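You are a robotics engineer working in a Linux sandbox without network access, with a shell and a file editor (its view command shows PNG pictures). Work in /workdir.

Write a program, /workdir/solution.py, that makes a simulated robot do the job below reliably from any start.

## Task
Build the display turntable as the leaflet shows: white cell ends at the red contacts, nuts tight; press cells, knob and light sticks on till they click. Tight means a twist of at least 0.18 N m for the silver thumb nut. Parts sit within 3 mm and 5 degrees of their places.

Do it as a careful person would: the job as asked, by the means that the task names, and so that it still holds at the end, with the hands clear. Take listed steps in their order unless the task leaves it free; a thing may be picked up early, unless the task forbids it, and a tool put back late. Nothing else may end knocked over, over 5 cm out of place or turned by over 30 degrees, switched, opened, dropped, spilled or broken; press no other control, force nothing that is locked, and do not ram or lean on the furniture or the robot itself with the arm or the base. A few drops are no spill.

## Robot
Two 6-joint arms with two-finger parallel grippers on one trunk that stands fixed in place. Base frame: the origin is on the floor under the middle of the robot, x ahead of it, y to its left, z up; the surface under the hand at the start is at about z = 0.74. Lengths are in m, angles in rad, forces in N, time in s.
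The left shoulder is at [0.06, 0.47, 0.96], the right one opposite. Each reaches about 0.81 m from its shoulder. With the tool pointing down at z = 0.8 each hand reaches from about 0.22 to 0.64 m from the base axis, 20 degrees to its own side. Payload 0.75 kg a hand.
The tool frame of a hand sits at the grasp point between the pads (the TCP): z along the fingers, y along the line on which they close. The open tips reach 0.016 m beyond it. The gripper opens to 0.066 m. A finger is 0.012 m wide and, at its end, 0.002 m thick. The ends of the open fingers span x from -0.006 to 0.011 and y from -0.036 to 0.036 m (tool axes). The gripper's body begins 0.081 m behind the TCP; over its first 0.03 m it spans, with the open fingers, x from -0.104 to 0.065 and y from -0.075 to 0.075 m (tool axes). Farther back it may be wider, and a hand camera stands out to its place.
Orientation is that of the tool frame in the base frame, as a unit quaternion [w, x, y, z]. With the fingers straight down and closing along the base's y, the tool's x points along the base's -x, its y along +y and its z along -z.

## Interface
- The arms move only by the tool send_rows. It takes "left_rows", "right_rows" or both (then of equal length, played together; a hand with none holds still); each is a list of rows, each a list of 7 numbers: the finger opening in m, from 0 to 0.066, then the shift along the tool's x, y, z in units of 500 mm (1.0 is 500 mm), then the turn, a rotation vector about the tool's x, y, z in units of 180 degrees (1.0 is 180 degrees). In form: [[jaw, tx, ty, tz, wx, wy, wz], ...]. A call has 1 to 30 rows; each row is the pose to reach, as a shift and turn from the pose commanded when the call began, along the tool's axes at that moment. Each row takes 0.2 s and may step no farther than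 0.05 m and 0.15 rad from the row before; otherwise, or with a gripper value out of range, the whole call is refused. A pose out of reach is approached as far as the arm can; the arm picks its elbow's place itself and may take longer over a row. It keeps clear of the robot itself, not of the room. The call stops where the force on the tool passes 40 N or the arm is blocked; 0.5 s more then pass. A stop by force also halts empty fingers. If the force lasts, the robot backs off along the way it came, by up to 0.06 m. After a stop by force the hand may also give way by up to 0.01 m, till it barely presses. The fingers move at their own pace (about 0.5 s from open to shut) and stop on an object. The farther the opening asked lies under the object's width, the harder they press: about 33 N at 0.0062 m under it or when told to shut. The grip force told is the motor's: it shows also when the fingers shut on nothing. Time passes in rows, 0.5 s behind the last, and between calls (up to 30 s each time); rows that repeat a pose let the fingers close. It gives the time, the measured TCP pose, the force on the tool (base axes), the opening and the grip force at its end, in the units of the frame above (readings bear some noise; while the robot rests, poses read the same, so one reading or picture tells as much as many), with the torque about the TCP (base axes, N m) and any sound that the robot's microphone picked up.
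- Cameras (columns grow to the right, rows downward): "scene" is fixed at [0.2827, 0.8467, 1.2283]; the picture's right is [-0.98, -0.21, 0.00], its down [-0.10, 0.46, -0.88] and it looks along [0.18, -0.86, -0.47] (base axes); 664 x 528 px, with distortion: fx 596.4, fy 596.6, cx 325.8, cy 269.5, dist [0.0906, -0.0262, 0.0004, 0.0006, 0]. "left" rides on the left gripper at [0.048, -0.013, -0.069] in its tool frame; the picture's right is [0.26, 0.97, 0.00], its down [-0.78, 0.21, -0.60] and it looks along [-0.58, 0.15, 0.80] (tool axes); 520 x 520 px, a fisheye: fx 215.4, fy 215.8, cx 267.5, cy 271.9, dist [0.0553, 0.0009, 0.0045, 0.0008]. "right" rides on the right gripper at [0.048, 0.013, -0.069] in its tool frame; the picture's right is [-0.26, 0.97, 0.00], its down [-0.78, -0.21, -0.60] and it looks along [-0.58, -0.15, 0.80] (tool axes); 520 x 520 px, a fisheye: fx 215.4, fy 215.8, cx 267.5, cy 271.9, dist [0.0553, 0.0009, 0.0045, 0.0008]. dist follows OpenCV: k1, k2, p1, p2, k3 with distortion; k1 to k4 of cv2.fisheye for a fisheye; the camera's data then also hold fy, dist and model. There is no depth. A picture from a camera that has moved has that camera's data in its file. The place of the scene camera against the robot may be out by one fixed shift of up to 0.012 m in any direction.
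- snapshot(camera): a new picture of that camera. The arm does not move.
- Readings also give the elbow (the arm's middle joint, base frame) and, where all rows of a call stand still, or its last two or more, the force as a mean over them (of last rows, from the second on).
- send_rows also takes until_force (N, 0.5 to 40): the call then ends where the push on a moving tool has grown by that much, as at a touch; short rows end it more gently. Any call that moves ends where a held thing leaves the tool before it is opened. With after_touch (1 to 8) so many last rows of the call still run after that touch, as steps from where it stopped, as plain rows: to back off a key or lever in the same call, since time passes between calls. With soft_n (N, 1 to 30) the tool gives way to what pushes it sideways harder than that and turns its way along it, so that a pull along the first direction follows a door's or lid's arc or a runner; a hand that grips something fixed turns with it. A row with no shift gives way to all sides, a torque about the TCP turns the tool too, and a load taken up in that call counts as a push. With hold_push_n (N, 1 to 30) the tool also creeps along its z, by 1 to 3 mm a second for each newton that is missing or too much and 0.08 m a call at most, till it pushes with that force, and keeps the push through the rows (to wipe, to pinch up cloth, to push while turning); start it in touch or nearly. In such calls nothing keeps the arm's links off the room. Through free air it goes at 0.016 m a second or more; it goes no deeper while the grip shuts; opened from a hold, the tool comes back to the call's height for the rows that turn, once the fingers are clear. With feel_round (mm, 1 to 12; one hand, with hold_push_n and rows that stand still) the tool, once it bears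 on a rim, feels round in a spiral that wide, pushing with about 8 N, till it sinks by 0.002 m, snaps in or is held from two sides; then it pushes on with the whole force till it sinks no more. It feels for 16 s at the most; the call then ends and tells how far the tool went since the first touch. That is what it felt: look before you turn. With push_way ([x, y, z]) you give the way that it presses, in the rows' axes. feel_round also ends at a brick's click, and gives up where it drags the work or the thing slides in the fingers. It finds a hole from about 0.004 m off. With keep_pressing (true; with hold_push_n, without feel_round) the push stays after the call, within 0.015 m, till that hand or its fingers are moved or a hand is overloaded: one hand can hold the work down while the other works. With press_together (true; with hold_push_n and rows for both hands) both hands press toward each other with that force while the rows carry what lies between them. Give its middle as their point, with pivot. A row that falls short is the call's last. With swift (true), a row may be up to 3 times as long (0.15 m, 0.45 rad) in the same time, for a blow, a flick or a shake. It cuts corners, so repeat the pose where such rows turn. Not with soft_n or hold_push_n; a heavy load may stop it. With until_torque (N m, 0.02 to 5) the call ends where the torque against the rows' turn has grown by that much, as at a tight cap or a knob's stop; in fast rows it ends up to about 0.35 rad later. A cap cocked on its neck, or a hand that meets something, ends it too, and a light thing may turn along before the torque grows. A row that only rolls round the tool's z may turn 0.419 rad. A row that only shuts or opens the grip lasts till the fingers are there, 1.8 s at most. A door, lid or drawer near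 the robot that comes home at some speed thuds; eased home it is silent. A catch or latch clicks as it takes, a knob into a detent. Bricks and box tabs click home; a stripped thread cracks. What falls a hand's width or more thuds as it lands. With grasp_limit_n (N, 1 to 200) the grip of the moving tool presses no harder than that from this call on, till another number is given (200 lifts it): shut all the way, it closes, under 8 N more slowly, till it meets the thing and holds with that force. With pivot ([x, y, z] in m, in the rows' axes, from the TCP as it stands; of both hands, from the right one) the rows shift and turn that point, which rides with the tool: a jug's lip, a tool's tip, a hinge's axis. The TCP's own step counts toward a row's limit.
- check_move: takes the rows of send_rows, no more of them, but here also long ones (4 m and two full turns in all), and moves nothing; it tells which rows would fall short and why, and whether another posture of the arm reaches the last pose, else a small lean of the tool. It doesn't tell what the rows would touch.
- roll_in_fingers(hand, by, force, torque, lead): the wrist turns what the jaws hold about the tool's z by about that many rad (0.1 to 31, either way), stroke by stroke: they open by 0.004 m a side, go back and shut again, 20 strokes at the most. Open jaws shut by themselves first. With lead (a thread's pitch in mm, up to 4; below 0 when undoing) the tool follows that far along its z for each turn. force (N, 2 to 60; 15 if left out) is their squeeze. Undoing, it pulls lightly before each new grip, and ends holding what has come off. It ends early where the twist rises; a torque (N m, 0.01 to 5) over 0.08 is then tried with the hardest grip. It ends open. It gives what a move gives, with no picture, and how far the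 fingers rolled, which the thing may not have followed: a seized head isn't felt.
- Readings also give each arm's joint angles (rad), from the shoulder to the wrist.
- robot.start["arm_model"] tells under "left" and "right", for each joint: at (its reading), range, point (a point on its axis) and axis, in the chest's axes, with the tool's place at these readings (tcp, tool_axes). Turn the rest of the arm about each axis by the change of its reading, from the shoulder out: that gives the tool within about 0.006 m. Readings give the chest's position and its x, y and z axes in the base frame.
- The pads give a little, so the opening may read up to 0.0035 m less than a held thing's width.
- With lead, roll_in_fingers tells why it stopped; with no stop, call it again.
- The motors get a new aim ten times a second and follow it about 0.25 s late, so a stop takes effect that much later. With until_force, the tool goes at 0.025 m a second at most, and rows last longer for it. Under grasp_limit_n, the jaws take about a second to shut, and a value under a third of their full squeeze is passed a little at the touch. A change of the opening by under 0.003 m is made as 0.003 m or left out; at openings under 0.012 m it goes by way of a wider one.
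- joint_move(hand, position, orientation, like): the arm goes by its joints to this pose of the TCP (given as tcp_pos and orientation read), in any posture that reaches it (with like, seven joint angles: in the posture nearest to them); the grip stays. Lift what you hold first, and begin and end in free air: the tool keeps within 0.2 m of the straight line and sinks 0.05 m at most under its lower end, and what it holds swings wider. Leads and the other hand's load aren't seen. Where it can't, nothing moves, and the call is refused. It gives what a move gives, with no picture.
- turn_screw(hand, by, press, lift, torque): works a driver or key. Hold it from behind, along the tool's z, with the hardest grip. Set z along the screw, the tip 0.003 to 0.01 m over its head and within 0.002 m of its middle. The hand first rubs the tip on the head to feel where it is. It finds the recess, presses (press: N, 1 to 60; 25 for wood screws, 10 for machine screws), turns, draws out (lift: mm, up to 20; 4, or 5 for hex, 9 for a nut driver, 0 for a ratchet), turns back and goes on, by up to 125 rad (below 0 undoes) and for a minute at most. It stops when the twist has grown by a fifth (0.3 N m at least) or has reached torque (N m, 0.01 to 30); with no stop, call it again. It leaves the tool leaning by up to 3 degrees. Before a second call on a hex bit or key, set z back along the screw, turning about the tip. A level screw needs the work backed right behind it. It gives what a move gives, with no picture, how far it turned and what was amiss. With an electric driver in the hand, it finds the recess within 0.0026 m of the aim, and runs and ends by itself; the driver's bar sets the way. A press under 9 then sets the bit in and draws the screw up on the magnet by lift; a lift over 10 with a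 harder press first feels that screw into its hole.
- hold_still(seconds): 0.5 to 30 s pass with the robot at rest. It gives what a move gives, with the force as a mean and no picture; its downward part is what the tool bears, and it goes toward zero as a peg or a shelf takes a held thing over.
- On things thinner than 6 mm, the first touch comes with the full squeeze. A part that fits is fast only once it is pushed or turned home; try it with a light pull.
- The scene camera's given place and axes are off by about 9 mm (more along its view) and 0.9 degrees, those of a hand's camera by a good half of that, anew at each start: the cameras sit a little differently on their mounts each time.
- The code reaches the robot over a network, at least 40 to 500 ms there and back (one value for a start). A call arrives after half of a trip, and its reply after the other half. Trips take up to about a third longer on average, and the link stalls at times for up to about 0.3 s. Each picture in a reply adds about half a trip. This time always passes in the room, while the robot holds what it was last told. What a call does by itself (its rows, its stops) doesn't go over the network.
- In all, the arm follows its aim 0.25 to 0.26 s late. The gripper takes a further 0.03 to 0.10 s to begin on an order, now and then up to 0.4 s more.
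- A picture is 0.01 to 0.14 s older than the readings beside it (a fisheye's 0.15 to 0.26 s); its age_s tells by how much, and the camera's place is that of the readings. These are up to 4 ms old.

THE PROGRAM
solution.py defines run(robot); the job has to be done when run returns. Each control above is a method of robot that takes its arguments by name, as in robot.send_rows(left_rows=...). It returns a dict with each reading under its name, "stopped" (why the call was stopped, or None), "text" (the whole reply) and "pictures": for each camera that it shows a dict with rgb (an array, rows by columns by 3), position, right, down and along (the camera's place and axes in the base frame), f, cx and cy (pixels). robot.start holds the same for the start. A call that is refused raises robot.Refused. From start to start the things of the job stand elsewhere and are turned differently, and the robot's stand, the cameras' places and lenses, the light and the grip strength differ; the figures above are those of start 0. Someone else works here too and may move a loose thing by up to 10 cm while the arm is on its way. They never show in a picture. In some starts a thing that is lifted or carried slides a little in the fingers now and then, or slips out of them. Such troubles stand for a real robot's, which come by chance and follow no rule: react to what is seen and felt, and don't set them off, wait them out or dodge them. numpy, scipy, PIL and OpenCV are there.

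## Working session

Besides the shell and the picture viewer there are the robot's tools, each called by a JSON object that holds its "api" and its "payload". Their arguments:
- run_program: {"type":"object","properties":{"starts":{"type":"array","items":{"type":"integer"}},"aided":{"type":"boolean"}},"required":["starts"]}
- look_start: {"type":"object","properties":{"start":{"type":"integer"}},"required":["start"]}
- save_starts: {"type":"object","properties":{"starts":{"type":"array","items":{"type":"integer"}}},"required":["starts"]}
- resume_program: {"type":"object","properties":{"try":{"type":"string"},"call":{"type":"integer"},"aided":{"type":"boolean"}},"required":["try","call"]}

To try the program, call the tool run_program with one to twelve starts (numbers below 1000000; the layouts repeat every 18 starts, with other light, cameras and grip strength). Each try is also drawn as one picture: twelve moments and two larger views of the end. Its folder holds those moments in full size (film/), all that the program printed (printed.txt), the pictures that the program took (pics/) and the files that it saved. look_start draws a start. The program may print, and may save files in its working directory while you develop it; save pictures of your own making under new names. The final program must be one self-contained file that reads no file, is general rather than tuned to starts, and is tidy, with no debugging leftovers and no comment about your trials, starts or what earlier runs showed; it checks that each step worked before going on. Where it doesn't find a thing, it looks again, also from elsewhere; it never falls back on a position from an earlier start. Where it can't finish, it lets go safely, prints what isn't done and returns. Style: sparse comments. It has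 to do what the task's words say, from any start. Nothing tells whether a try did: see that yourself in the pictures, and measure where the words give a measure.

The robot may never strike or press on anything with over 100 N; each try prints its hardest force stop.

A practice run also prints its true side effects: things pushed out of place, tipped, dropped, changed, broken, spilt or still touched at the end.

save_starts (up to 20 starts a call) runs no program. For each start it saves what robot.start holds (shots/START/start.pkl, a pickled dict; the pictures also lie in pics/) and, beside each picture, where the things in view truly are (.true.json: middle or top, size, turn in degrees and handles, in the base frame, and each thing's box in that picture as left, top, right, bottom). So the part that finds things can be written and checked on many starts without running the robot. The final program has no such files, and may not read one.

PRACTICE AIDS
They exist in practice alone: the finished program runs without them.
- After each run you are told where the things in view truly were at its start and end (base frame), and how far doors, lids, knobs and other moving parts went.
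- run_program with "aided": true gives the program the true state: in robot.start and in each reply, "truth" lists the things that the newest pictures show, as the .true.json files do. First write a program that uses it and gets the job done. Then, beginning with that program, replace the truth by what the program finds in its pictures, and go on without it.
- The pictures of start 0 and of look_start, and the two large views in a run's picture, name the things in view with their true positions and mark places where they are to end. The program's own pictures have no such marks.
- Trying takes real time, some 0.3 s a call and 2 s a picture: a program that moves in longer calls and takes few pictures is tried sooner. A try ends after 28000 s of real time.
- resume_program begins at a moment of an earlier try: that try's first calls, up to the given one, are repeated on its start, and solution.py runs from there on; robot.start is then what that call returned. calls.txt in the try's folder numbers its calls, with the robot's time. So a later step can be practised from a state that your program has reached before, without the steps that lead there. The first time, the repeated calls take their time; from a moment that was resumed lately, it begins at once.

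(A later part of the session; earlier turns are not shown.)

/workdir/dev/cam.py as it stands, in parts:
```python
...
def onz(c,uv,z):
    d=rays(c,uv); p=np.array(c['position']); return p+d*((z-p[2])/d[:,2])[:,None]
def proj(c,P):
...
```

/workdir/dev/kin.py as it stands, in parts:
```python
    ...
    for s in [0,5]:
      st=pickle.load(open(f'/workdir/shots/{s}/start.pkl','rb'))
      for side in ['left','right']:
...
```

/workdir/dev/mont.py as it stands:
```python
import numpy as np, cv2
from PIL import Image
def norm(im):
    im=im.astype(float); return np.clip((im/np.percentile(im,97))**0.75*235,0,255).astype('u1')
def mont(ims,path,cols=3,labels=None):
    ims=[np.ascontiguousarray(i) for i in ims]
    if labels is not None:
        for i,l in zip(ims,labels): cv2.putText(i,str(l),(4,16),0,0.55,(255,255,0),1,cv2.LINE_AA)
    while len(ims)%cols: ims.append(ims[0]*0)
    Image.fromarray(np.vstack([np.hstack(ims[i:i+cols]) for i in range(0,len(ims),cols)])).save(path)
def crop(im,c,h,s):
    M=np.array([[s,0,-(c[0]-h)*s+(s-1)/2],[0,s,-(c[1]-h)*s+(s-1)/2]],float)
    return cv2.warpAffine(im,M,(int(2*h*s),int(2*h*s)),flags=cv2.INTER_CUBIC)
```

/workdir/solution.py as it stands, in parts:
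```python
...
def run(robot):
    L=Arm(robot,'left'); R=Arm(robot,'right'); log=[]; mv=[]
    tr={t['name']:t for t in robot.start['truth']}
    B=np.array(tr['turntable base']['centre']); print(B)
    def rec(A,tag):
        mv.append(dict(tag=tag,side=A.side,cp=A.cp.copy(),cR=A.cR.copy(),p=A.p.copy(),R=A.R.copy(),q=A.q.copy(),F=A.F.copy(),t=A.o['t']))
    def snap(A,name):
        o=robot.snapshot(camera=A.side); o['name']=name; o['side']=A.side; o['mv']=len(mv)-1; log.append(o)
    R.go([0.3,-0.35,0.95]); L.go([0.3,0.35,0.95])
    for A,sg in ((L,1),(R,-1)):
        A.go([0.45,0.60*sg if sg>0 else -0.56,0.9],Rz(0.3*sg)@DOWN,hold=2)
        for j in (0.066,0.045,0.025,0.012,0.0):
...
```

```bash
mkdir -p /workdir/src; cd /workdir; cat > src/a_geom.py <<'E'
import cv2
import numpy as np
from scipy.spatial import ConvexHull
from scipy.spatial.transform import Rotation

MM = 1e-3
DEG = np.pi / 180
UP = np.array([0.0, 0.0, 1.0])


class Trouble(Exception):
    """A step that cannot be finished."""


# ---------------------------------------------------------------- geometry

def rot(v):
    return Rotation.from_rotvec(np.array(v, float)).as_matrix()


def rotvec(R):
    return Rotation.from_matrix(R).as_rotvec()


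def rot_y(a):
    return rot([0, a, 0])


def rot_z(a):
    return rot([0, 0, a])


def pose(p=(0, 0, 0), R=None):
    T = np.eye(4)
    T[:3, 3] = p
    if R is not None:
        T[:3, :3] = R
    return T


def inv(T):
    return pose(-T[:3, :3].T @ T[:3, 3], T[:3, :3].T)


def apply(T, P):
    return np.asarray(P) @ T[:3, :3].T + T[:3, 3]


def norm(v):
    return np.linalg.norm(v, axis=-1)


def unit(v):
    return v / (norm(v)[..., None] + 1e-12)


def wrap(a, period=2 * np.pi):
    return (a + period / 2) % period - period / 2


def yaw_of(T):
    return np.arctan2(T[1, 0], T[0, 0])


def lean_of(T):
    return np.arccos(np.clip(T[2, 2], -1, 1))


def freedom(T, shift, turn):
    """Twists (6 x 6) of one standard deviation along and about the axes of frame T."""
    R, p = T[:3, :3], T[:3, 3]
    turns = R * (np.ones(3) * turn)
    return np.block([[R * (np.ones(3) * shift), np.cross(p, turns.T).T], [np.zeros((3, 3)), turns]])


def twisted(twist, T):
    """Frame T moved by a small twist, turning about its own origin."""
    p = T[:3, 3]
    return pose(p + twist[:3] + np.cross(twist[3:], p), rot(twist[3:]) @ T[:3, :3])
E
cat > src/c_vision.py <<'E'


# ---------------------------------------------------------------- vision

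CHROMA = np.array([[0.33, 0.34, 0.33], [0.9, -0.9, 0.0], [0.4, 0.4, -0.8]], np.float32)


class Lens:
    def __init__(self, picture):
        self.f = np.array([picture['f'], picture['fy']])
        self.c = np.array([picture['cx'], picture['cy']])
        self.k = np.array(picture['dist'], float)
        self.angles = np.linspace(0, 1.6, 400)
        self.radii = self.radius(self.angles)

    def radius(self, t):
        k, s = self.k, t * t
        return t * (1 + s * (k[0] + s * (k[1] + s * (k[2] + s * k[3]))))

    def project(self, X):
        r = norm(X[..., :2]) + 1e-12
        return X[..., :2] * (self.radius(np.arctan2(r, X[..., 2])) / r)[..., None] * self.f + self.c

    def rays(self, uv):
        xy = (np.asarray(uv, float) - self.c) / self.f
        t = np.interp(norm(xy), self.radii, self.angles)
        return np.concatenate([unit(xy) * np.sin(t)[..., None], np.cos(t)[..., None]], -1)

    def flow(self, X, twists):
        """Pixel motion (n x 2 x k) of the points X under each twist."""
        step = twists[:3].T + np.cross(twists[3:].T, X[:, None])
        return (self.project(X[:, None] + 1e-3 * step) - self.project(X)[:, None]).transpose(0, 2, 1) * 1e3


def sample(image, uv):
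    grid = uv.reshape(len(uv), -1, 2).astype(np.float32)
    out = cv2.remap(image, grid[..., 0], grid[..., 1], cv2.INTER_LINEAR, borderMode=cv2.BORDER_REPLICATE)
    return out.reshape(uv.shape[:-1] + image.shape[2:])


class Edges:
    """Points on a body's outline with their picture normals and the colour step expected across them."""

    def __init__(self, points, normals, steps):
        self.points, self.normals, self.steps = points, normals, steps

    def __len__(self):
        return len(self.points)

    def only(self, keep):
        return Edges(self.points[keep], self.normals[keep], self.steps[keep])


class View:
    """One picture of a hand camera. Poses handed to it are in the camera's frame."""

    def __init__(self, picture, blockers=()):
        self.rgb = picture['rgb'].astype(np.float32)
        self.lens = Lens(picture)
        self.blockers = blockers
        self.image = cv2.GaussianBlur(self.rgb, (0, 0), 0.6) @ CHROMA.T
        self.level = cv2.GaussianBlur(self.image[..., 0], (0, 0), 3) + 8
        self.slopes = {}

    def clear(self, rays):
        """Which rays lie inside the image circle and pass the fingers."""
        uv = self.lens.project(rays)
        ok = (rays[..., 2] > 0.43) & (uv > 4).all(-1) & (uv < np.array(self.rgb.shape[1::-1]) - 5).all(-1)
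        for planes in self.blockers:
            slope = rays @ planes[:, :3].T
            t = -planes[:, 3] / np.where(np.abs(slope) < 1e-9, 1e-9, slope)
            enter, leave = np.where(slope < 0, t, 0).max(-1), np.where(slope >= 0, t, 9).min(-1)
            ok &= enter >= leave
        return ok

    def colours(self, rays, scene):
        depth, colour = np.full(len(rays), 9.0), np.tile(FLOOR, (len(rays), 1))
        for body, T in scene:
            d, c = body.cast(inv(T)[:3, 3], rays @ T[:3, :3])
            colour[d < depth] = c[d < depth]
            depth = np.minimum(d, depth)
        return depth, colour

    def edges(self, body, T, others=()):
        P, tangent = body.outline(inv(T)[:3, 3])[:2]
        X = apply(T, P)
        uv = self.lens.project(X)
        along = self.lens.project(apply(T, P + 1e-4 * tangent)) - uv
        normals = unit(along[:, ::-1] * [1, -1])
        index = np.flatnonzero(self.clear(unit(X)) & (norm(along) * norm(X) > 0.005))
        scene = [(body, T), *others]
        depth, _ = self.colours(unit(X[index]), scene)
        index = index[depth > norm(X[index]) - 0.4 * MM]
        rays = self.lens.rays(uv[index, None] + normals[index, None] * np.array([-2.0, -0.5, 0.5, 2.0])[:, None])
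        colour = self.colours(rays.reshape(-1, 3), scene)[1].reshape(-1, 4, 3) @ CHROMA.T
        steps = (colour[:, 2] - colour[:, 1]) / (colour[:, 1:3, 0].mean(1, keepdims=True) + 0.05)
        muddle = norm(colour[:, 0] - colour[:, 1]) + norm(colour[:, 3] - colour[:, 2])
        good = (norm(steps) > 0.15) & (muddle < 0.5 * norm(colour[:, 2] - colour[:, 1]))
        found = Edges(P[index], normals[index], steps).only(good)
        found.index = index[good]
        return found

    def search(self, edges, T, twists):
        """Coarse search: the multiple of the twists that lays most edge points on picture edges."""
        rng = np.random.default_rng(len(edges))
        edges = edges.only(rng.permutation(len(edges))[:260])
        X = apply(T, edges.points)
        uv, flow = self.lens.project(X), self.lens.flow(X, twists)
        axes = np.linalg.svd(flow.reshape(-1, flow.shape[2]), full_matrices=False)[2][:6].T
        flow = flow @ axes
        reach = np.sqrt((flow ** 2).sum(1).mean(0))
        mean, spread = np.zeros(len(reach)), np.eye(len(reach)) * 1.3
        for blur in (4, 4, 2.5, 2.5, 1.5, 1.5):
            if blur > 0.8 * reach.max():
                continue
            z = mean + rng.standard_normal((700, len(reach))) @ spread.T
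            at = uv[:, None] + (flow @ z.T).transpose(0, 2, 1)
            slope = sum(np.einsum('nhc,nc->nh', sample(g, at), unit(edges.steps)) * edges.normals[:, [i]]
                        for i, g in enumerate(self.gradient(blur)))
            match = np.clip(slope / (0.3 * np.minimum(norm(edges.steps), 1))[:, None], -0.2, 1).mean(0)
            best = z[np.argsort(0.002 * (z ** 2).sum(1) - match)[:30]]
            mean = best[:8].mean(0)
            floor = np.diag(np.minimum(0.4 * blur / (reach + 1e-9), 1) ** 2)
            spread = np.linalg.cholesky(np.cov(best.T).reshape(floor.shape) * 0.7 + floor)
        return axes @ mean

    def gradient(self, blur):
        if blur not in self.slopes:
            soft = cv2.GaussianBlur(self.image, (0, 0), blur)
            level = cv2.GaussianBlur(self.level, (0, 0), blur)[..., None]
            self.slopes[blur] = [np.gradient(soft, axis=a) * (2.5 * np.hypot(blur, 1)) / level for a in (1, 0)]
        return self.slopes[blur]

    def offsets(self, edges, uv, reach):
        """Distance along each normal to the best picture edge, and how clear that edge is (0 to 1)."""
        s = np.arange(-reach - 1.5, reach + 1.6, 0.5)
        line = uv[:, None] + edges.normals[:, None] * s[:, None]
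        side = (edges.normals[:, ::-1] * [1, -1])[:, None]
        profile = sum(sample(self.image, line + k * side) for k in (-1, 0, 1)) / 3
        profile = np.einsum('nsc,nc->ns', profile, unit(edges.steps)) / sample(self.level, uv)[:, None]
        slope, s = profile[:, 4:] - profile[:, :-4], s[2:-2]
        slope = slope / (0.35 * np.minimum(norm(edges.steps), 1))[:, None]
        low, mid, high = slope[:, :-2], slope[:, 1:-1], slope[:, 2:]
        peak = np.where((mid >= low) & (mid > high), np.clip(mid, 0, 1.5), 0)
        pick = np.arange(len(uv)), (peak * np.exp(-0.5 * (s[1:-1] / reach) ** 2)).argmax(1)
        fine = 0.25 * (low - high)[pick] / np.minimum((low - 2 * mid + high)[pick], -1e-6)
        return s[1:-1][pick[1]] + np.clip(fine, -0.5, 0.5), np.clip(peak[pick] * 1.5 - 0.4, 0, 1)

    def fit(self, outline, T, twists):
        """Moves T within the twists until outline(T) lies on the picture's edges."""
        start, z, miss = T, np.zeros(twists.shape[1]), Fit(T, 0.0, 0, twists)
        edges = outline(T)
        if len(edges) < 12:
            return miss
        if np.median(norm(norm(self.lens.flow(apply(T, edges.points), twists)))) > 2.5:
            z = self.search(edges, T, twists)
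        for k, reach in enumerate((4, 3, 2, 2, 1.5, 1.5)):
            T = twisted(twists @ z, start)
            if k in (0, 3):
                edges = outline(T)
                if len(edges) < 12:
                    return miss
            X = apply(T, edges.points)
            gap, clear = self.offsets(edges, self.lens.project(X), reach)
            J = np.einsum('na,nak->nk', edges.normals, self.lens.flow(X, twists))
            dz = np.zeros_like(z)
            for scale in (0.6, 0.4, 0.3):
                weight = clear / (1 + ((gap - J @ dz) / (scale * reach)) ** 2) ** 2 * min(2.0, 400 / len(edges))
                H = J.T @ (J * weight[:, None]) + np.eye(len(z))
                dz = np.linalg.solve(H, J.T @ (weight * gap) - z)
            z = z + dz
        score = np.mean(clear * (np.abs(gap - J @ dz) < 0.9))
        return Fit(twisted(twists @ z, start), score, len(edges), twists @ np.linalg.cholesky(np.linalg.inv(H)))

    def fit_body(self, body, T, twists, others=()):
        return self.fit(lambda at: self.edges(body, at, others), T, twists)


class Fit:
    """A fitted pose, the share of its edge points that were seen, their number and its remaining doubt."""

    def __init__(self, T, score, count, doubt):
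        self.T, self.score, self.count, self.doubt = T, score, count, doubt

    def doubt_at(self, point):
        return np.linalg.norm(self.doubt[:3].T + np.cross(self.doubt[3:].T, point))
E
cat > src/b_models.py <<'E'


# ---------------------------------------------------------------- the kit (mm)

FLOOR = np.array([0.3, 0.28, 0.26])


def box(x0, x1, y0, y1, z0, z1, colour):
    return [min(x0, x1), min(y0, y1), z0, max(x0, x1), max(y0, y1), z1, 0, *colour]


def rod(x, y, r, z0, z1, colour):
    return [x - r, y - r, z0, x + r, y + r, z1, 1, *colour]


class Body:
    """Boxes and upright cylinders."""

    def __init__(self, *pieces, shade=0.55, step=3.0):
        a = np.array(pieces, float)
        self.lo, self.hi, self.round, self.colour = a[:, :3] * MM, a[:, 3:6] * MM, a[:, 6] > 0, a[:, 7:]
        self.shade, self.step, self.marks = shade, step * MM, None

    def cast(self, origin, rays):
        """Distance and colour of what each ray hits."""
        rays = np.where(np.abs(rays) < 1e-9, 1e-9, rays).astype(np.float32)
        lo, hi = (self.lo - origin).astype(np.float32), (self.hi - origin).astype(np.float32)
        near, far = [], []
        for k in range(3):
            a, b = lo[:, k] / rays[:, [k]], hi[:, k] / rays[:, [k]]
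            near.append(np.minimum(a, b))
            far.append(np.maximum(a, b))
        enter, leave = np.maximum(near[0], near[1]), np.minimum(far[0], far[1])
        middle, radius = (lo + hi)[self.round, :2] / 2, (hi - lo)[self.round, 0] / 2
        flat = (rays[:, :2] ** 2).sum(1, keepdims=True)
        t = rays[:, :2] @ middle.T / flat
        half = t * t - ((middle ** 2).sum(1) - radius ** 2) / flat
        half = np.where(half > 0, np.sqrt(np.abs(half)), -1)
        enter[:, self.round], leave[:, self.round] = t - half, t + half
        first = np.maximum(enter, near[2])
        first[(first > np.minimum(leave, far[2])) | (first < 0)] = 9
        hit = np.arange(len(rays)), first.argmin(1)
        return first[hit], self.colour[hit[1]] * np.where(near[2][hit] > enter[hit], 1, self.shade)[:, None]

    def ticks(self, length):
        n = int(np.clip(length / self.step, 1, 12 + length / self.step / 2))
        return (np.arange(n) + 0.5) / n

    def fixed_marks(self):
        marks = []
        for i, size in enumerate(self.hi - self.lo):
            levels = (0, 1) if size[2] > 0.5 * MM else (1,)
            if self.round[i]:
                for a in self.ticks(max(np.pi * size[0], 14 * self.step)) * 2 * np.pi:
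                    c, s = np.cos(a), np.sin(a)
                    marks += [[i, 0.5 + c / 2, 0.5 + s / 2, z, -s, c, 0] for z in levels]
                continue
            for t in self.ticks(size[0]):
                marks += [[i, t, y, z, 1, 0, 0] for y in (0, 1) for z in levels]
            for t in self.ticks(size[1]):
                marks += [[i, x, t, z, 0, 1, 0] for x in (0, 1) for z in levels]
            for t in self.ticks(size[2]) if size[2] > 4 * MM else ():
                marks += [[i, x, y, t, 0, 0, 1] for x in (0, 1) for y in (0, 1)]
        return marks

    def outline(self, eye):
        """Points and tangents of all edges, and of the cylinders' silhouettes as seen from eye."""
        if self.marks is None:
            self.marks = np.array(self.fixed_marks())
        size, marks = self.hi - self.lo, [self.marks]
        for i in np.flatnonzero(self.round & (size[:, 2] > 2 * MM)):
            to_eye = (eye - self.lo[i] - size[i] / 2)[:2]
            spread = np.arccos(min(size[i, 0] / 2 / norm(to_eye), 1))
            for a in np.arctan2(to_eye[1], to_eye[0]) + np.array([-spread, spread]):
                marks.append([[i, 0.5 + np.cos(a) / 2, 0.5 + np.sin(a) / 2, t, 0, 0, 1] for t in self.ticks(size[i, 2])])
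        marks = np.vstack(marks)
        i = marks[:, 0].astype(int)
        return self.lo[i] + size[i] * marks[:, 1:4], marks[:, 4:], marks
E
cat > dev/env.py <<'E'
import sys,glob,pickle
sys.path.insert(0,'/workdir/dev')
for _f in sorted(glob.glob('/workdir/src/[a-y]_*.py')): exec(compile(open(_f).read(),_f,'exec'))
from mont import mont,crop
from mont import norm as bright
np.set_printoptions(precision=2,suppress=True,linewidth=200)
def quat_R(q): return Rotation.from_quat([q[1],q[2],q[3],q[0]]).as_matrix()
def overlay(view,items,c=(267,265),h=130,s=2):
    im=crop(bright(view.rgb),c,h,s)
    for e,T in items:
        if not len(e): continue
        uv=view.lens.project(apply(T,e.points)); gap,cl=view.offsets(e,uv,1.5)
        for p,g,k in zip(uv,gap,cl):
            q=(p-np.array(c)+h)*s+(s-1)/2
            cv2.circle(im,(int(q[0]*16),int(q[1]*16)),int(16*(0.6 if s<3 else 1.0)),(0,255,0) if (k>0.3 and abs(g)<0.9) else (255,0,0),-1,cv2.LINE_AA,4)
    return im
E
cat > dev/finger_fit.py <<'E'
from env import *
from scipy.optimize import least_squares
from scipy.sparse import lil_matrix
sts={int(f.split('/')[-2]):pickle.load(open(f,'rb')) for f in glob.glob('/workdir/shots/*/start.pkl')}
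def mount(sg):
    R=np.array([[0.2562*sg,0.9666,0],[-0.7757,0.2056*sg,-0.5967],[-0.5768,0.1528*sg,0.8025]]).T
    return pose([0.048,-0.013*sg,-0.069],Rotation.from_matrix(R).as_matrix())
pics=[]
for s,st in sts.items():
    for side in ('left','right'): pics.append((s,side,0.066,st['pictures'][side]))
for s in (3,7,2):
    log,mv=pickle.load(open(f'/workdir/runs/006_start{s}/log.pkl','rb'))
    for i,j in ((0,.066),(1,.045),(5,.066),(6,.045)): pics.append((s,log[i]['side'],j,log[i]['pictures'][log[i]['side']]))
    for o in log[10:14]+log[-4:]: pics.append((s,o['side'],.066,o['pictures'][o['side']]))
V=np.array([[5.2,0.3,16],[-4.4,0.3,16],[-27.8,7.3,-55],[21.7,9.2,-41]])
# segments: tip A-B, inner B-C, upper A-K
SEG=[(0,1,np.linspace(.2,.8,10)),(1,2,np.linspace(.05,.7,25)),(0,3,np.linspace(.06,.45,20))]
spec=[(sg,a,b,t) for sg in (-1,1) for a,b,ts in SEG for t in ts]
S=np.array(spec); ia=S[:,1].astype(int); ib=S[:,2].astype(int)
def pts(V,j,dt=0):
    t=S[:,3:]+dt; P=(V[ia]*(1-t)+V[ib]*t)*MM; P[:,1]=(P[:,1]+j/2)*S[:,0]; return P
def edges(view,V,j,T):
    P=pts(V,j); uv=view.lens.project(apply(T,P)); al=view.lens.project(apply(T,pts(V,j,1e-3)))-uv
    n=unit(al[:,::-1]*[1,-1])*(S[:,0]*np.where(S[:,2]==3,1,-1))[:,None]
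    return Edges(P,n,np.tile([0.9,0,0],(len(P),1)))
views=[View(p[3]) for p in pics]; keys=sorted({p[:2] for p in pics})
X={}
for it in range(3):
    data=[]; sc=[]
    for v,(s,side,j,_) in zip(views,pics):
        M=inv(mount(1 if side=='left' else -1))
        if (s,side) not in X:
            f=v.fit(lambda T:edges(v,V,j,T),M,freedom(np.eye(4),4*MM,0.4*DEG))
            D=f.T@inv(M); X[s,side]=np.r_[D[:3,3],rotvec(D[:3,:3])]*1e3; v.slopes={}
        x=X[s,side]*1e-3; T=pose(x[:3],rot(x[3:]))@M
        e=edges(v,V,j,T); uv=v.lens.project(apply(T,e.points)); gap,cl=v.offsets(e,uv,3 if it<1 else 1.5)
        data.append((uv+e.normals*gap[:,None],e.normals,cl,M,keys.index((s,side)),j,v.lens)); sc.append(np.mean(cl*(np.abs(gap)<.9)))
    print(np.sort(sc)[::6])
    def res(z):
        W=z[:12].reshape(4,3); xs=z[12:].reshape(-1,6); out=[]
        for uv,n,cl,M,k,j,lens in data:
            x=xs[k]*1e-3; T=pose(x[:3],rot(x[3:]))@M
            r=((lens.project(apply(T,pts(W,j)))-uv)*n).sum(1)*cl; out.append(np.arcsinh(r*2)/2)
        return np.concatenate(out+[(xs/[3,3,3,5,5,5]).ravel()*0.5,[W[2,2]+55,W[3,2]+41]])
    z0=np.r_[V.ravel(),np.concatenate([X[k] for k in keys])]
    n=len(S); sp=lil_matrix((len(res(z0)),len(z0)),dtype=int); sp[:,:12]=1
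    for i,d in enumerate(data): sp[i*n:(i+1)*n,12+6*d[4]:18+6*d[4]]=1
    for i in range(6*len(keys)): sp[n*len(data)+i,12+i]=1
    z=z0
    for _ in range(5):
        from scipy.optimize._numdiff import approx_derivative
        J=approx_derivative(res,z,sparsity=sp,abs_step=1e-3,method='2-point').toarray(); z=z-np.linalg.solve(J.T@J+1e-6*np.eye(len(z)),J.T@res(z))
    V=z[:12].reshape(4,3); X={k:z[12+6*i:18+6*i] for i,k in enumerate(keys)}
    print(V, np.sqrt(np.mean(res(z)**2)))
xs=np.array(list(X.values())); print('mean',xs[::2].mean(0),xs[1::2].mean(0),'std',xs.std(0),'max',np.abs(xs).max(0)); print(xs[:8])
pickle.dump((V,X),open('/workdir/dev/fingers.pkl','wb'))
o=np.argsort(sc)[[0,1,40]]
ims=[]
for i in o:
    s,side,j,_=pics[i]; x=X[s,side]*1e-3; T=pose(x[:3],rot(x[3:]))@inv(mount(1 if side=='left' else -1)); ims.append(overlay(views[i],[(edges(views[i],V,j,T),T)],(267,290),150,1.6))
mont(ims,'/workdir/dev/m1.png')
E
cd dev; time python3 finger_fit.py
```

```text
[0.56 0.59 0.64 0.67 0.68 0.7  0.71 0.72 0.73 0.73 0.74 0.76 0.76 0.77 0.78 0.79 0.81 0.82]
[[  8.31   0.46  19.07]
 [ -1.61   0.13  18.35]
 [-28.04   7.5  -55.79]
 [ 22.33  20.22 -40.63]] 0.24640703426599125
[0.74 0.83 0.86 0.88 0.89 0.91 0.93 0.94 0.94 0.95 0.95 0.96 0.96 0.97 0.98 0.99 0.99 1.  ]
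[[  8.05   0.71  19.5 ]
 [ -1.92   0.28  18.55]
 [-27.78   7.25 -55.12]
 [ 20.31  26.53 -40.97]] 0.2073073983412225
[0.8  0.89 0.92 0.93 0.95 0.96 0.96 0.96 0.96 0.97 0.97 0.98 0.98 0.98 0.99 0.99 1.   1.  ]
[[  8.06   0.72  19.48]
 [ -1.92   0.29  18.54]
 [-27.75   7.25 -55.01]
 [ 20.02  27.42 -41.01]] 0.20906810553516603
mean [-0.98  0.51  0.75 -0.45 -2.93  2.14] [-0.05  0.6  -0.44  0.28  0.16 -2.35] std [2.97 2.96 5.69 4.28 4.66 6.16] max [ 7.89  8.29 11.94 11.02 11.71 16.33]
[[  0.51   2.    -4.67  -0.74  -8.15   2.24]
 [  0.11   5.29 -11.94   0.17  -2.32  -5.29]
 [ -1.     2.67   2.84   1.69  -0.25   5.84]
 [ -3.02   0.67   3.08   7.31  -4.16  -0.92]
 [  0.29   2.82  -7.97   3.67   0.06   3.76]
 [  1.66  -0.51   6.37  -9.09   3.88  -1.17]
 [ -2.55  -4.03  -4.21  -6.08 -10.19   3.93]
 [ -1.31  -1.46  -1.65  -3.34  -3.5   -8.37]]
real	0m15.416s
user	0m14.749s
sys	0m2.851s
```

View /workdir/dev/m1.png

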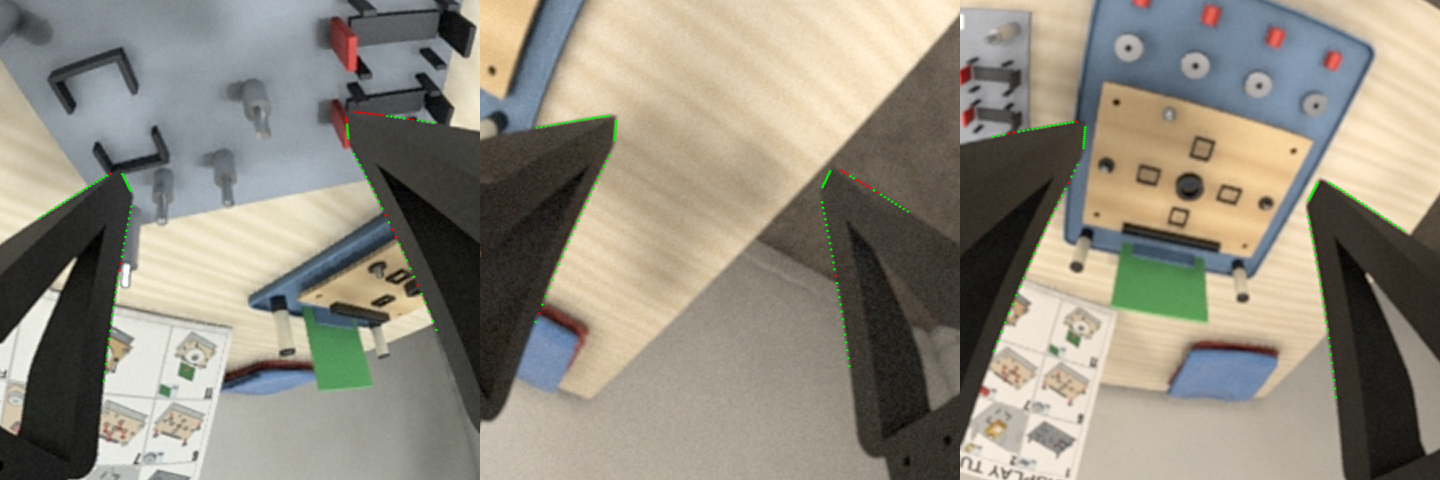

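```bash
cd /workdir; cat > src/d_hand.py <<'E'


# ---------------------------------------------------------------- the hand in its own camera

# Corners of a finger in mm: along the tool's x, outward from the pad, along the tool's z.
TIP_NEAR, TIP_FAR, ROOT_FAR, KNUCKLE = (8.06, 0.72, 19.5), (-1.92, 0.29, 18.5), (-27.75, 7.25, -55), (20, 27.4, -41)
FINGER_WEDGE = [TIP_NEAR, TIP_FAR, ROOT_FAR, KNUCKLE, (23, 6, -55), (-24, 27.4, -41), (-28, 28, -80), (23, 6, -80)]
FINGER_HEEL = [(x, 27 + 13 * np.cos(a), -44 + 13 * np.sin(a)) for x in (-24, 22) for a in np.arange(-1, 2.1, 0.5)]
FINGER_HEEL += [(x, y, -85) for x in (-28, 23) for y in (8, 36)]


def nominal_mount(sign):
    axes = [[0.2562 * sign, 0.9666, 0], [-0.7757, 0.2056 * sign, -0.5967], [-0.5768, 0.1528 * sign, 0.8025]]
    return pose([0.048, -0.013 * sign, -0.069], rot(rotvec(np.array(axes).T)))


def finger_points(corners, jaw, side):
    return (np.array(corners) * MM + [0, jaw / 2, 0]) * [1, side, 1]


def finger_blockers(mount, jaw):
    hulls = [ConvexHull(apply(inv(mount), finger_points(part, jaw, side))).equations
             for part in (FINGER_WEDGE, FINGER_HEEL) for side in (-1, 1)]
    return [np.unique(h.round(5), axis=0) - [0, 0, 0, 0.9 * MM] for h in hulls]


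def finger_edges(lens, jaw, T):
    points, normals = [], []
    for side in (-1, 1):
        near, far, root, knuckle = finger_points([TIP_NEAR, TIP_FAR, ROOT_FAR, KNUCKLE], jaw, side)
        for a, b, t, out in ((near, far, np.linspace(0.2, 0.8, 10), -1), (far, root, np.linspace(0.05, 0.7, 25), -1),
                             (near, knuckle, np.linspace(0.06, 0.45, 20), 1)):
            P = a + np.outer(t, b - a)
            along = lens.project(apply(T, P + 1e-3 * (b - a))) - lens.project(apply(T, P))
            points.append(P)
            normals.append(unit(along[:, ::-1] * [1, -1]) * side * out)
    return Edges(np.vstack(points), np.vstack(normals), np.tile([0.9, 0, 0], (110, 1)))


def measure_mount(view, sign, jaw):
    """The camera's true pose in the tool frame, from the outline of the open fingers."""
    doubt = freedom(np.eye(4), np.array([3.5, 3.5, 6]) * MM, 0.35 * DEG)
    found = view.fit(lambda T: finger_edges(view.lens, jaw, T), inv(nominal_mount(sign)), doubt)
    return inv(found.T), found.score
E
cat > dev/kit0.py <<'E'
WOOD=(0.80,0.72,0.56); PLATE=(0.40,0.43,0.47); STEEL=(0.48,0.48,0.48); BLACK=(0.10,0.10,0.10); RED=(0.65,0.12,0.10); WHITE=(0.9,0.9,0.86); PLY=(0.80,0.62,0.38); BLUETRAY=(0.22,0.33,0.45); GREYTRAY=(0.36,0.36,0.37); HOLE=(0.12,0.09,0.06)
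def base_model(g):
    P=[box(-105,105,-85,85,0,g['t'],PLATE),box(-g['lx'],g['lx'],g['ly0'],g['ly1'],g['t'],g['t']+0.2,WHITE)]
    for sx in (-1,1):
        for sy in (-1,1): P+=[rod(sx*g['px'],sy*g['py'],g['pr'],g['t'],g['ph'],STEEL),rod(sx*g['px'],sy*g['py'],g['sr'],g['ph'],g['sh'],STEEL)]
    for x,y in ((g['ox'],g['oy']),(g['bx'],g['by']),(g['gx'],g['gy'])): P+=[rod(x,y,g['gr'],g['t'],g['gh'],STEEL),rod(x,y,g['gsr'],g['gh'],g['gsh'],STEEL)]
    mx,my,a,b,w,h=g['mx'],g['my'],g['ma'],g['mb'],g['mw'],g['mh']
    for s in (-1,1):
        P+=[box(mx-a-w,mx+a+w,my+s*b,my+s*(b+w),g['t'],h,BLACK)]+[box(mx+k*a,mx+k*(a+w),my+s*g['ml'],my+s*b,g['t'],h,BLACK) for k in (-1,1)]
    for y in (g['cy0'],g['cy1']):
        x=g['cx']
        P+=[box(x-g['bl'],x+g['bl'],y-g['bw'],y+g['bw'],g['t'],g['bh'],BLACK),box(x+g['r0'],x+g['r1'],y-g['rw'],y+g['rw'],g['t'],g['rh'],RED),box(x-g['r0'],x-g['r1'],y-g['rw'],y+g['rw'],g['t'],g['rh'],BLACK)]
        P+=[box(x+i*g['k0'],x+i*g['k1'],y+j*g['kw0'],y+j*g['kw1'],g['t'],g['kh'],BLACK) for i in (-1,1) for j in (-1,1)]
    return Body(*P)
BASE0=dict(t=3,lx=35,ly0=-80,ly1=-66,px=91,py=69,pr=7,ph=42,sr=3,sh=59,ox=0,oy=0,bx=25,by=40,gx=60,gy=44,gr=6,gh=22,gsr=2.5,gsh=38,mx=70,my=-4,ma=15,mb=30,mw=3,mh=11,ml=12,cy0=-23,cy1=23,cx=-70,bl=23,bw=7,bh=6,r0=26,r1=29,rw=8,rh=25,k0=15,k1=21,kw0=13,kw1=15,kh=20)
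def deck_model(g):
    t=g['t']; P=[box(-105,105,-85,85,0,t,PLY)]
    P+=[rod(sx*g['px'],sy*g['py'],g['hr'],t,t+0.05,HOLE) for sx in (-1,1) for sy in (-1,1)]
    P+=[rod(0,0,g['br'],t,g['bh'],BLACK),box(-g['sx'],g['sx'],g['sy0'],g['sy1'],t,g['sh'],BLACK)]
    for s in (-1,1):
        P+=[rod(s*g['lx'],g['ly'],g['lr'],t,g['lh'],BLACK),rod(s*g['lx'],g['ly'],g['lsr'],g['lh'],g['lsh'],STEEL)]
        r,a,b,w,h=g['wr'],g['wa'],g['wb'],g['ww'],g['wh']
        for k in (-1,1):
            P+=[box(s*r+k*a,s*r+k*(a+w),-b-w,b+w,t,h,BLACK),box(s*r-a,s*r+a,k*b,k*(b+w),t,h,BLACK),box(-b-w,b+w,s*r+k*a,s*r+k*(a+w),t,h,BLACK),box(k*b,k*(b+w),s*r-a,s*r+a,t,h,BLACK)]
    P+=[rod(g['kx'],g['ky'],g['kr'],t,g['kh'],STEEL),rod(g['kx'],g['ky'],g['ksr'],g['kh'],g['ksh'],STEEL)]
    return Body(*P)
DECK0=dict(t=4,px=91,py=69,hr=3.5,br=14,bh=16,sx=58,sy0=71,sy1=82,sh=16,lx=86,ly=0,lr=8.5,lh=8,lsr=4,lsh=16,wr=44,wa=9,wb=8,ww=2.5,wh=8,kx=40,ky=-69,kr=7,kh=7,ksr=3,ksh=16)
TABLE=Body(box(-900,900,-900,900,-20,0,WOOD)); TRAYB=Body(box(-170,110,-150,150,-20,0,BLUETRAY))
E
cat > dev/ba.py <<'E'
from env import *
exec(open('/workdir/dev/kit0.py').read())
def cam_pose(c): return pose(c['position'],rot(rotvec(np.array([c['right'],c['down'],c['along']]).T)))
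FV,FX=pickle.load(open('/workdir/dev/fingers.pkl','rb'))
def true_mount(s,side):
    x=FX[s,side]*1e-3; return inv(pose(x[:3],rot(x[3:]))@inv(nominal_mount(1 if side=='left' else -1)))
def mkview(s,side,c,jaw=0.066): return View(c,finger_blockers(true_mount(s,side),jaw))
def bundle(build,g0,views,Ts,others,rounds=4,sig=2.0,fixed=(),locks=None):
    g=dict(g0); names=[k for k in g if k not in fixed]; n=len(names)
    for r in range(rounds):
        body=build(g); var=[build({**g,k:g[k]+0.1}) for k in names]
        H=np.eye(n)/sig**2*0.25; b=np.array([g0[k]-g[k] for k in names])/sig**2*0.25; sc=[]
        for i,v in enumerate(views):
            fr=freedom(Ts[i],2*MM,0.7*DEG) if locks is None else locks(i,Ts[i])
            f=v.fit_body(body,Ts[i],fr*(1 if r else 1),others(i,Ts[i])); Ts[i]=T=f.T; sc.append(f.score); v.slopes={}
            e=v.edges(body,T,others(i,T))
            if len(e)<12: continue
            marks=body.outline(inv(T)[:3,3])[2][e.index]; k=marks[:,0].astype(int)
            X=apply(T,e.points); uv=v.lens.project(X); reach=3 if r<rounds//2 else 1.5; gap,cl=v.offsets(e,uv,reach)
            Jp=np.einsum('na,nak->nk',e.normals,v.lens.flow(X,fr))
            Jg=np.array([((v.lens.project(apply(T,m.lo[k]+(m.hi-m.lo)[k]*marks[:,1:4]))-uv)*e.normals).sum(1)/0.1 for m in var]).T
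            w=cl/(1+(gap/(0.6*reach))**2)**2
            A=Jp.T@(Jp*w[:,None])+np.eye(Jp.shape[1])*0.25; B=Jg.T@(Jp*w[:,None]); Ai=np.linalg.inv(A)
            H+=Jg.T@(Jg*w[:,None])-B@Ai@B.T; b+=Jg.T@(w*gap)-B@Ai@(Jp.T@(w*gap))
        d=np.linalg.solve(H,b)
        for k,x in zip(names,d): g[k]+=x
        print('round',r,'score',np.mean(sc).round(3),np.min(sc).round(3),'step',np.abs(d).max().round(2))
    sd=np.sqrt(np.diag(np.linalg.inv(H)))*0.5
    print(', '.join(f"{k}={g[k]:.2f}"+('?' if s>0.4 else '') for k,s in zip(names,sd)))
    return g
E
cat > dev/ba_base.py <<'E'
from ba import *
import time
items=[]
l=pickle.load(open('/workdir/runs/005_start14/log.pkl','rb'))
items+=[(14,o) for o in l if o['name']=='base']
for s in (3,7,2):
    log,mv=pickle.load(open(f'/workdir/runs/006_start{s}/log.pkl','rb')); items+=[(s,log[10]),(s,log[20]),(s,log[-1]),(s,log[-12])]
views=[];Ts=[]; body=base_model(BASE0); t0=time.time()
for s,o in items:
    c=o['pictures'][o['side']]; v=mkview(s,o['side'],c)
    tr=[t for t in o['truth'] if t['name']=='turntable base'][0]
    T=inv(cam_pose(c))@pose([*tr['centre'][:2],0.74],rot_z(tr['yaw']*DEG))
    f=v.fit_body(body,T,freedom(np.eye(4),7*MM,2.5*DEG),[(TABLE,T)]); v.slopes={}
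    D=f.T@inv(T); print(s,o['side'],round(f.score,2),f.count,D[:3,3]*1e3,rotvec(D[:3,:3])/DEG); views.append(v); Ts.append(f.T)
print('time',(time.time()-t0)/len(items))
g=bundle(base_model,BASE0,views,Ts,lambda i,T:[(TABLE,T)],rounds=8,sig=3)
pickle.dump(g,open('/workdir/dev/base_g.pkl','wb'))
body=base_model(g)
mont([overlay(views[i],[(views[i].edges(body,Ts[i],[(TABLE,Ts[i])]),Ts[i])],(267,260),120,2.3) for i in (5,7,8,10,13,16)],'/workdir/dev/m1.png')
E
cd dev; time python3 ba_base.py
```

```text
14 left 0.44 652 [-4.81  5.12  5.48] [ 0.47  4.22 -1.71]
14 left 0.44 680 [-3.12  7.32  6.31] [ 0.82  2.91 -0.98]
14 left 0.55 745 [2.12 4.12 7.  ] [-1.6   1.21 -2.16]
14 left 0.43 851 [-0.39  7.75  5.62] [ 2.33  1.04 -2.33]
14 left 0.56 389 [ 1.75 -0.49 17.6 ] [-0.76  0.74 -1.11]
14 left 0.41 602 [-8.46  7.27  3.72] [ 0.69  5.12 -0.86]
14 left 0.5 867 [-0.78  4.64  5.37] [-1.4   1.61 -2.03]
14 left 0.51 553 [-1.78  8.65  6.09] [ 1.98  1.59 -1.79]
14 left 0.54 623 [-0.31  6.9   7.7 ] [ 0.69  0.92 -1.46]
14 left 0.53 831 [3.11 1.18 4.25] [-0.56  2.53 -1.69]
14 left 0.63 724 [4.96 6.9  8.25] [-1.36  0.75 -2.28]
14 left 0.43 875 [0.08 4.26 4.4 ] [ 1.44  1.12 -2.16]
14 left 0.57 663 [2.08 3.9  6.46] [ 0.21  0.77 -1.24]
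3 left 0.4 960 [ 2.06 -1.97 -3.29] [ 1.79 -2.27 -3.31]
3 left 0.39 931 [ 2.45 -2.28 -3.18] [ 1.63 -2.42 -3.45]
3 right 0.44 828 [ 2.82 -2.41 -0.14] [-1.98  1.59 -3.29]
3 right 0.46 836 [ 3.49 -2.38  0.03] [-1.92  1.51 -3.33]
7 left 0.34 570 [-1.17 -3.1   6.52] [-0.11  0.09  2.9 ]
7 left 0.34 578 [-0.92 -3.75  6.26] [-0.34 -0.05  2.79]
7 right 0.44 920 [3.76 1.94 3.31] [-0.91  1.17  0.19]
7 right 0.44 903 [5.55 2.34 3.36] [-0.85  0.78 -0.22]
2 left 0.47 899 [-2.99 -0.33 -6.64] [-1.6  -0.79  3.3 ]
2 left 0.45 942 [-3.32  0.11 -6.73] [-1.53 -0.69  3.34]
2 right 0.41 830 [3.33 1.67 8.91] [-1.88  1.13  0.16]
2 right 0.42 774 [ 2.8  -1.34  9.34] [-2.41  1.34  0.68]
time 0.18268774032592774
round 0 score 0.489 0.398 step 2.14
round 1 score 0.703 0.615 step 0.82
round 2 score 0.775 0.702 step 0.74
round 3 score 0.785 0.706 step 0.42
round 4 score 0.788 0.704 step 0.21
round 5 score 0.787 0.709 step 0.24
round 6 score 0.788 0.712 step 0.16
round 7 score 0.788 0.711 step 0.15
t=5.11, lx=35.14, ly0=-79.12, ly1=-64.89, px=90.21, py=68.13, pr=6.82, ph=45.09, sr=2.80, sh=58.76, ox=0.04, oy=0.07, bx=22.60, by=39.04, gx=58.54, gy=42.90, gr=5.90, gh=23.01, gsr=2.84, gsh=38.94, mx=67.40, my=-4.34, ma=14.91, mb=29.99, mw=2.59, mh=12.51, ml=12.38, cy0=-22.00, cy1=22.12, cx=-68.09, bl=22.04, bw=6.95, bh=9.25, r0=26.10, r1=29.58, rw=7.52, rh=26.80, k0=16.31, k1=21.79, kw0=13.45, kw1=16.03, kh=22.15
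real	0m31.403s
user	0m48.361s
sys	0m2.485s
```

View /workdir/dev/m1.png

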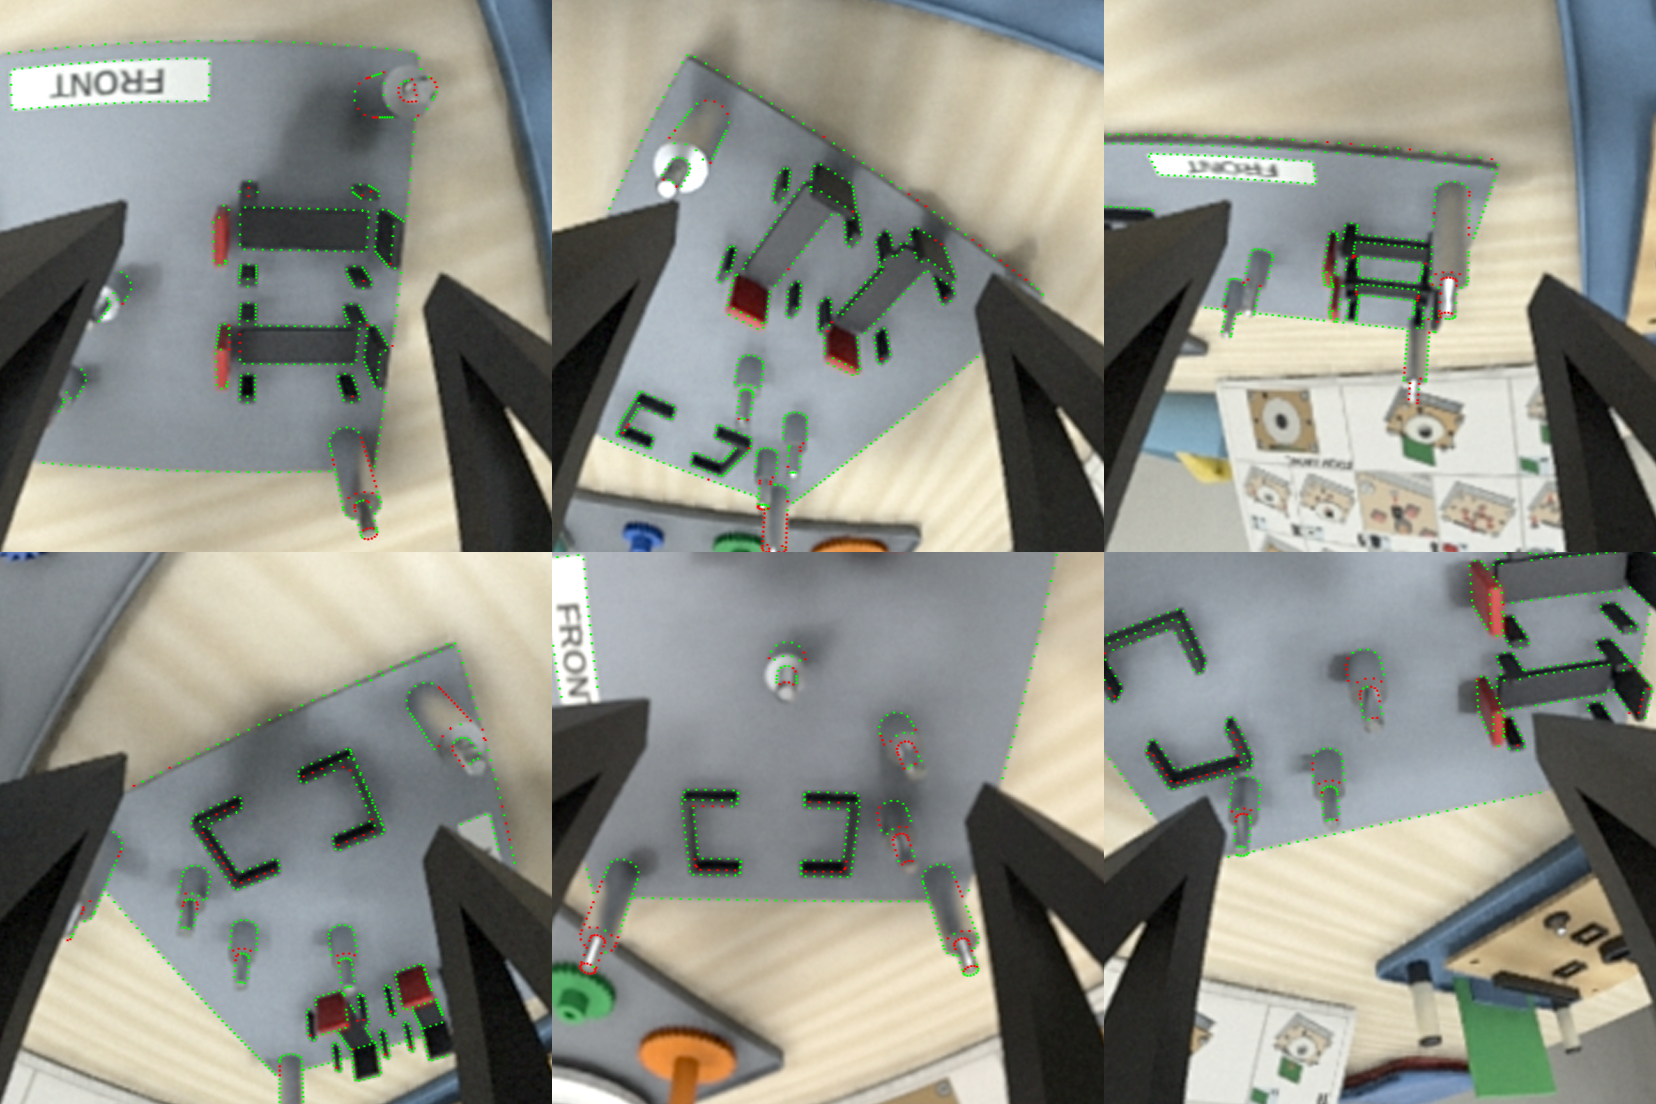

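```bash
cd /workdir
cat > dev/ba_deck.py <<'E'
from ba import *
items=[]
l=pickle.load(open('/workdir/runs/005_start14/log.pkl','rb'))
items+=[(14,o,o['pictures']['left']) for o in l if o['name'] in('deck','nut','stick')]
import json
for s in (0,3,7,9,12,15,2,6):
    st=pickle.load(open(f'/workdir/shots/{s}/start.pkl','rb')); items.append((s,dict(truth=json.load(open(f'/workdir/shots/{s}/pics/000_left.true.json'))['things']),st['pictures']['left']))
views=[];Ts=[]; body=deck_model(DECK0)
oth=lambda i,T:[(TRAYB,T@pose([0,0,-0.011],rot_z(np.pi/2)))]
for s,o,c in items:
    v=mkview(s,'left',c)
    tr=[t for t in o['truth'] if t['name']=='plywood deck']
    if not tr: continue
    tr=tr[0]
    T=inv(cam_pose(c))@pose([*tr['centre'][:2],0.755],rot_z(tr['yaw']*DEG))
    f=v.fit_body(body,T,freedom(np.eye(4),7*MM,2.5*DEG),oth(0,T)); v.slopes={}
    D=f.T@inv(T); print(s,round(f.score,2),f.count,D[:3,3]*1e3,rotvec(D[:3,:3])/DEG)
    if f.score>0.3: views.append(v); Ts.append(f.T)
g=bundle(deck_model,DECK0,views,Ts,oth,rounds=8,sig=3)
pickle.dump(g,open('/workdir/dev/deck_g.pkl','wb'))
body=deck_model(g)
mont([overlay(views[i],[(views[i].edges(body,Ts[i],oth(i,Ts[i])),Ts[i])],(267,260),120,2.3) for i in (0,2,3)],'/workdir/dev/m1.png')
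E
cd dev; time python3 ba_deck.py
```

```text
14 0.52 523 [-1.06  8.66  5.27] [ 1.74  3.17 -1.79]
14 0.68 579 [-1.    3.55  6.22] [-1.67  1.69 -1.92]
14 0.66 582 [0.81 4.46 3.36] [ 1.23  0.45 -2.58]
14 0.66 587 [-0.42  4.28  4.42] [ 0.55  1.18 -1.54]
14 0.68 596 [1.01 5.78 2.19] [ 0.54  2.87 -1.41]
14 0.74 466 [2.67 4.95 3.61] [ 0.37  0.93 -1.39]
14 0.62 227 [-0.29  6.48  6.59] [-1.1   0.93 -1.94]
14 0.57 525 [-2.62  6.14  4.64] [ 0.61  2.77 -1.59]
14 0.56 604 [-1.78  4.77  5.84] [ 0.71  1.25 -1.51]
0 0.75 572 [ 1.33  4.62 -3.56] [ 2.15 -1.06 -0.13]
3 0.76 551 [-4.58 -0.71 -4.71] [ 2.71 -1.59 -2.05]
7 0.76 544 [-3.03 -0.66  5.3 ] [-0.67  0.28  1.53]
9 0.3 198 [-1.4  -2.28 12.64] [-0.57 -1.67  1.56]
12 0.8 538 [-4.91  0.06 -2.73] [-0.88 -0.07  1.75]
15 0.76 563 [ 1.74 -0.85 13.5 ] [-0.98 -2.58  4.81]
2 0.85 641 [-2.32  2.71 -6.65] [-0.99 -1.01  1.59]
6 0.76 429 [-5.96  5.61 -3.45] [ 2.13 -0.78 -1.72]
round 0 score 0.697 0.529 step 3.2
round 1 score 0.848 0.761 step 1.74
round 2 score 0.882 0.803 step 2.75
round 3 score 0.914 0.865 step 0.6
round 4 score 0.914 0.864 step 0.24
round 5 score 0.914 0.864 step 0.16
round 6 score 0.914 0.864 step 0.14
round 7 score 0.915 0.862 step 0.12
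t=0.65, px=89.86, py=67.90, hr=3.45, br=14.76, bh=11.35, sx=58.67, sy0=68.92, sy1=79.58, sh=10.09, lx=87.91, ly=0.06, lr=8.68, lh=3.55, lsr=3.61, lsh=10.93, wr=44.01, wa=8.67, wb=7.40, ww=2.88, wh=5.15, kx=39.95, ky=-69.96, kr=6.90, kh=3.39, ksr=2.40, ksh=12.76
real	0m13.400s
user	0m12.914s
sys	0m1.166s
```

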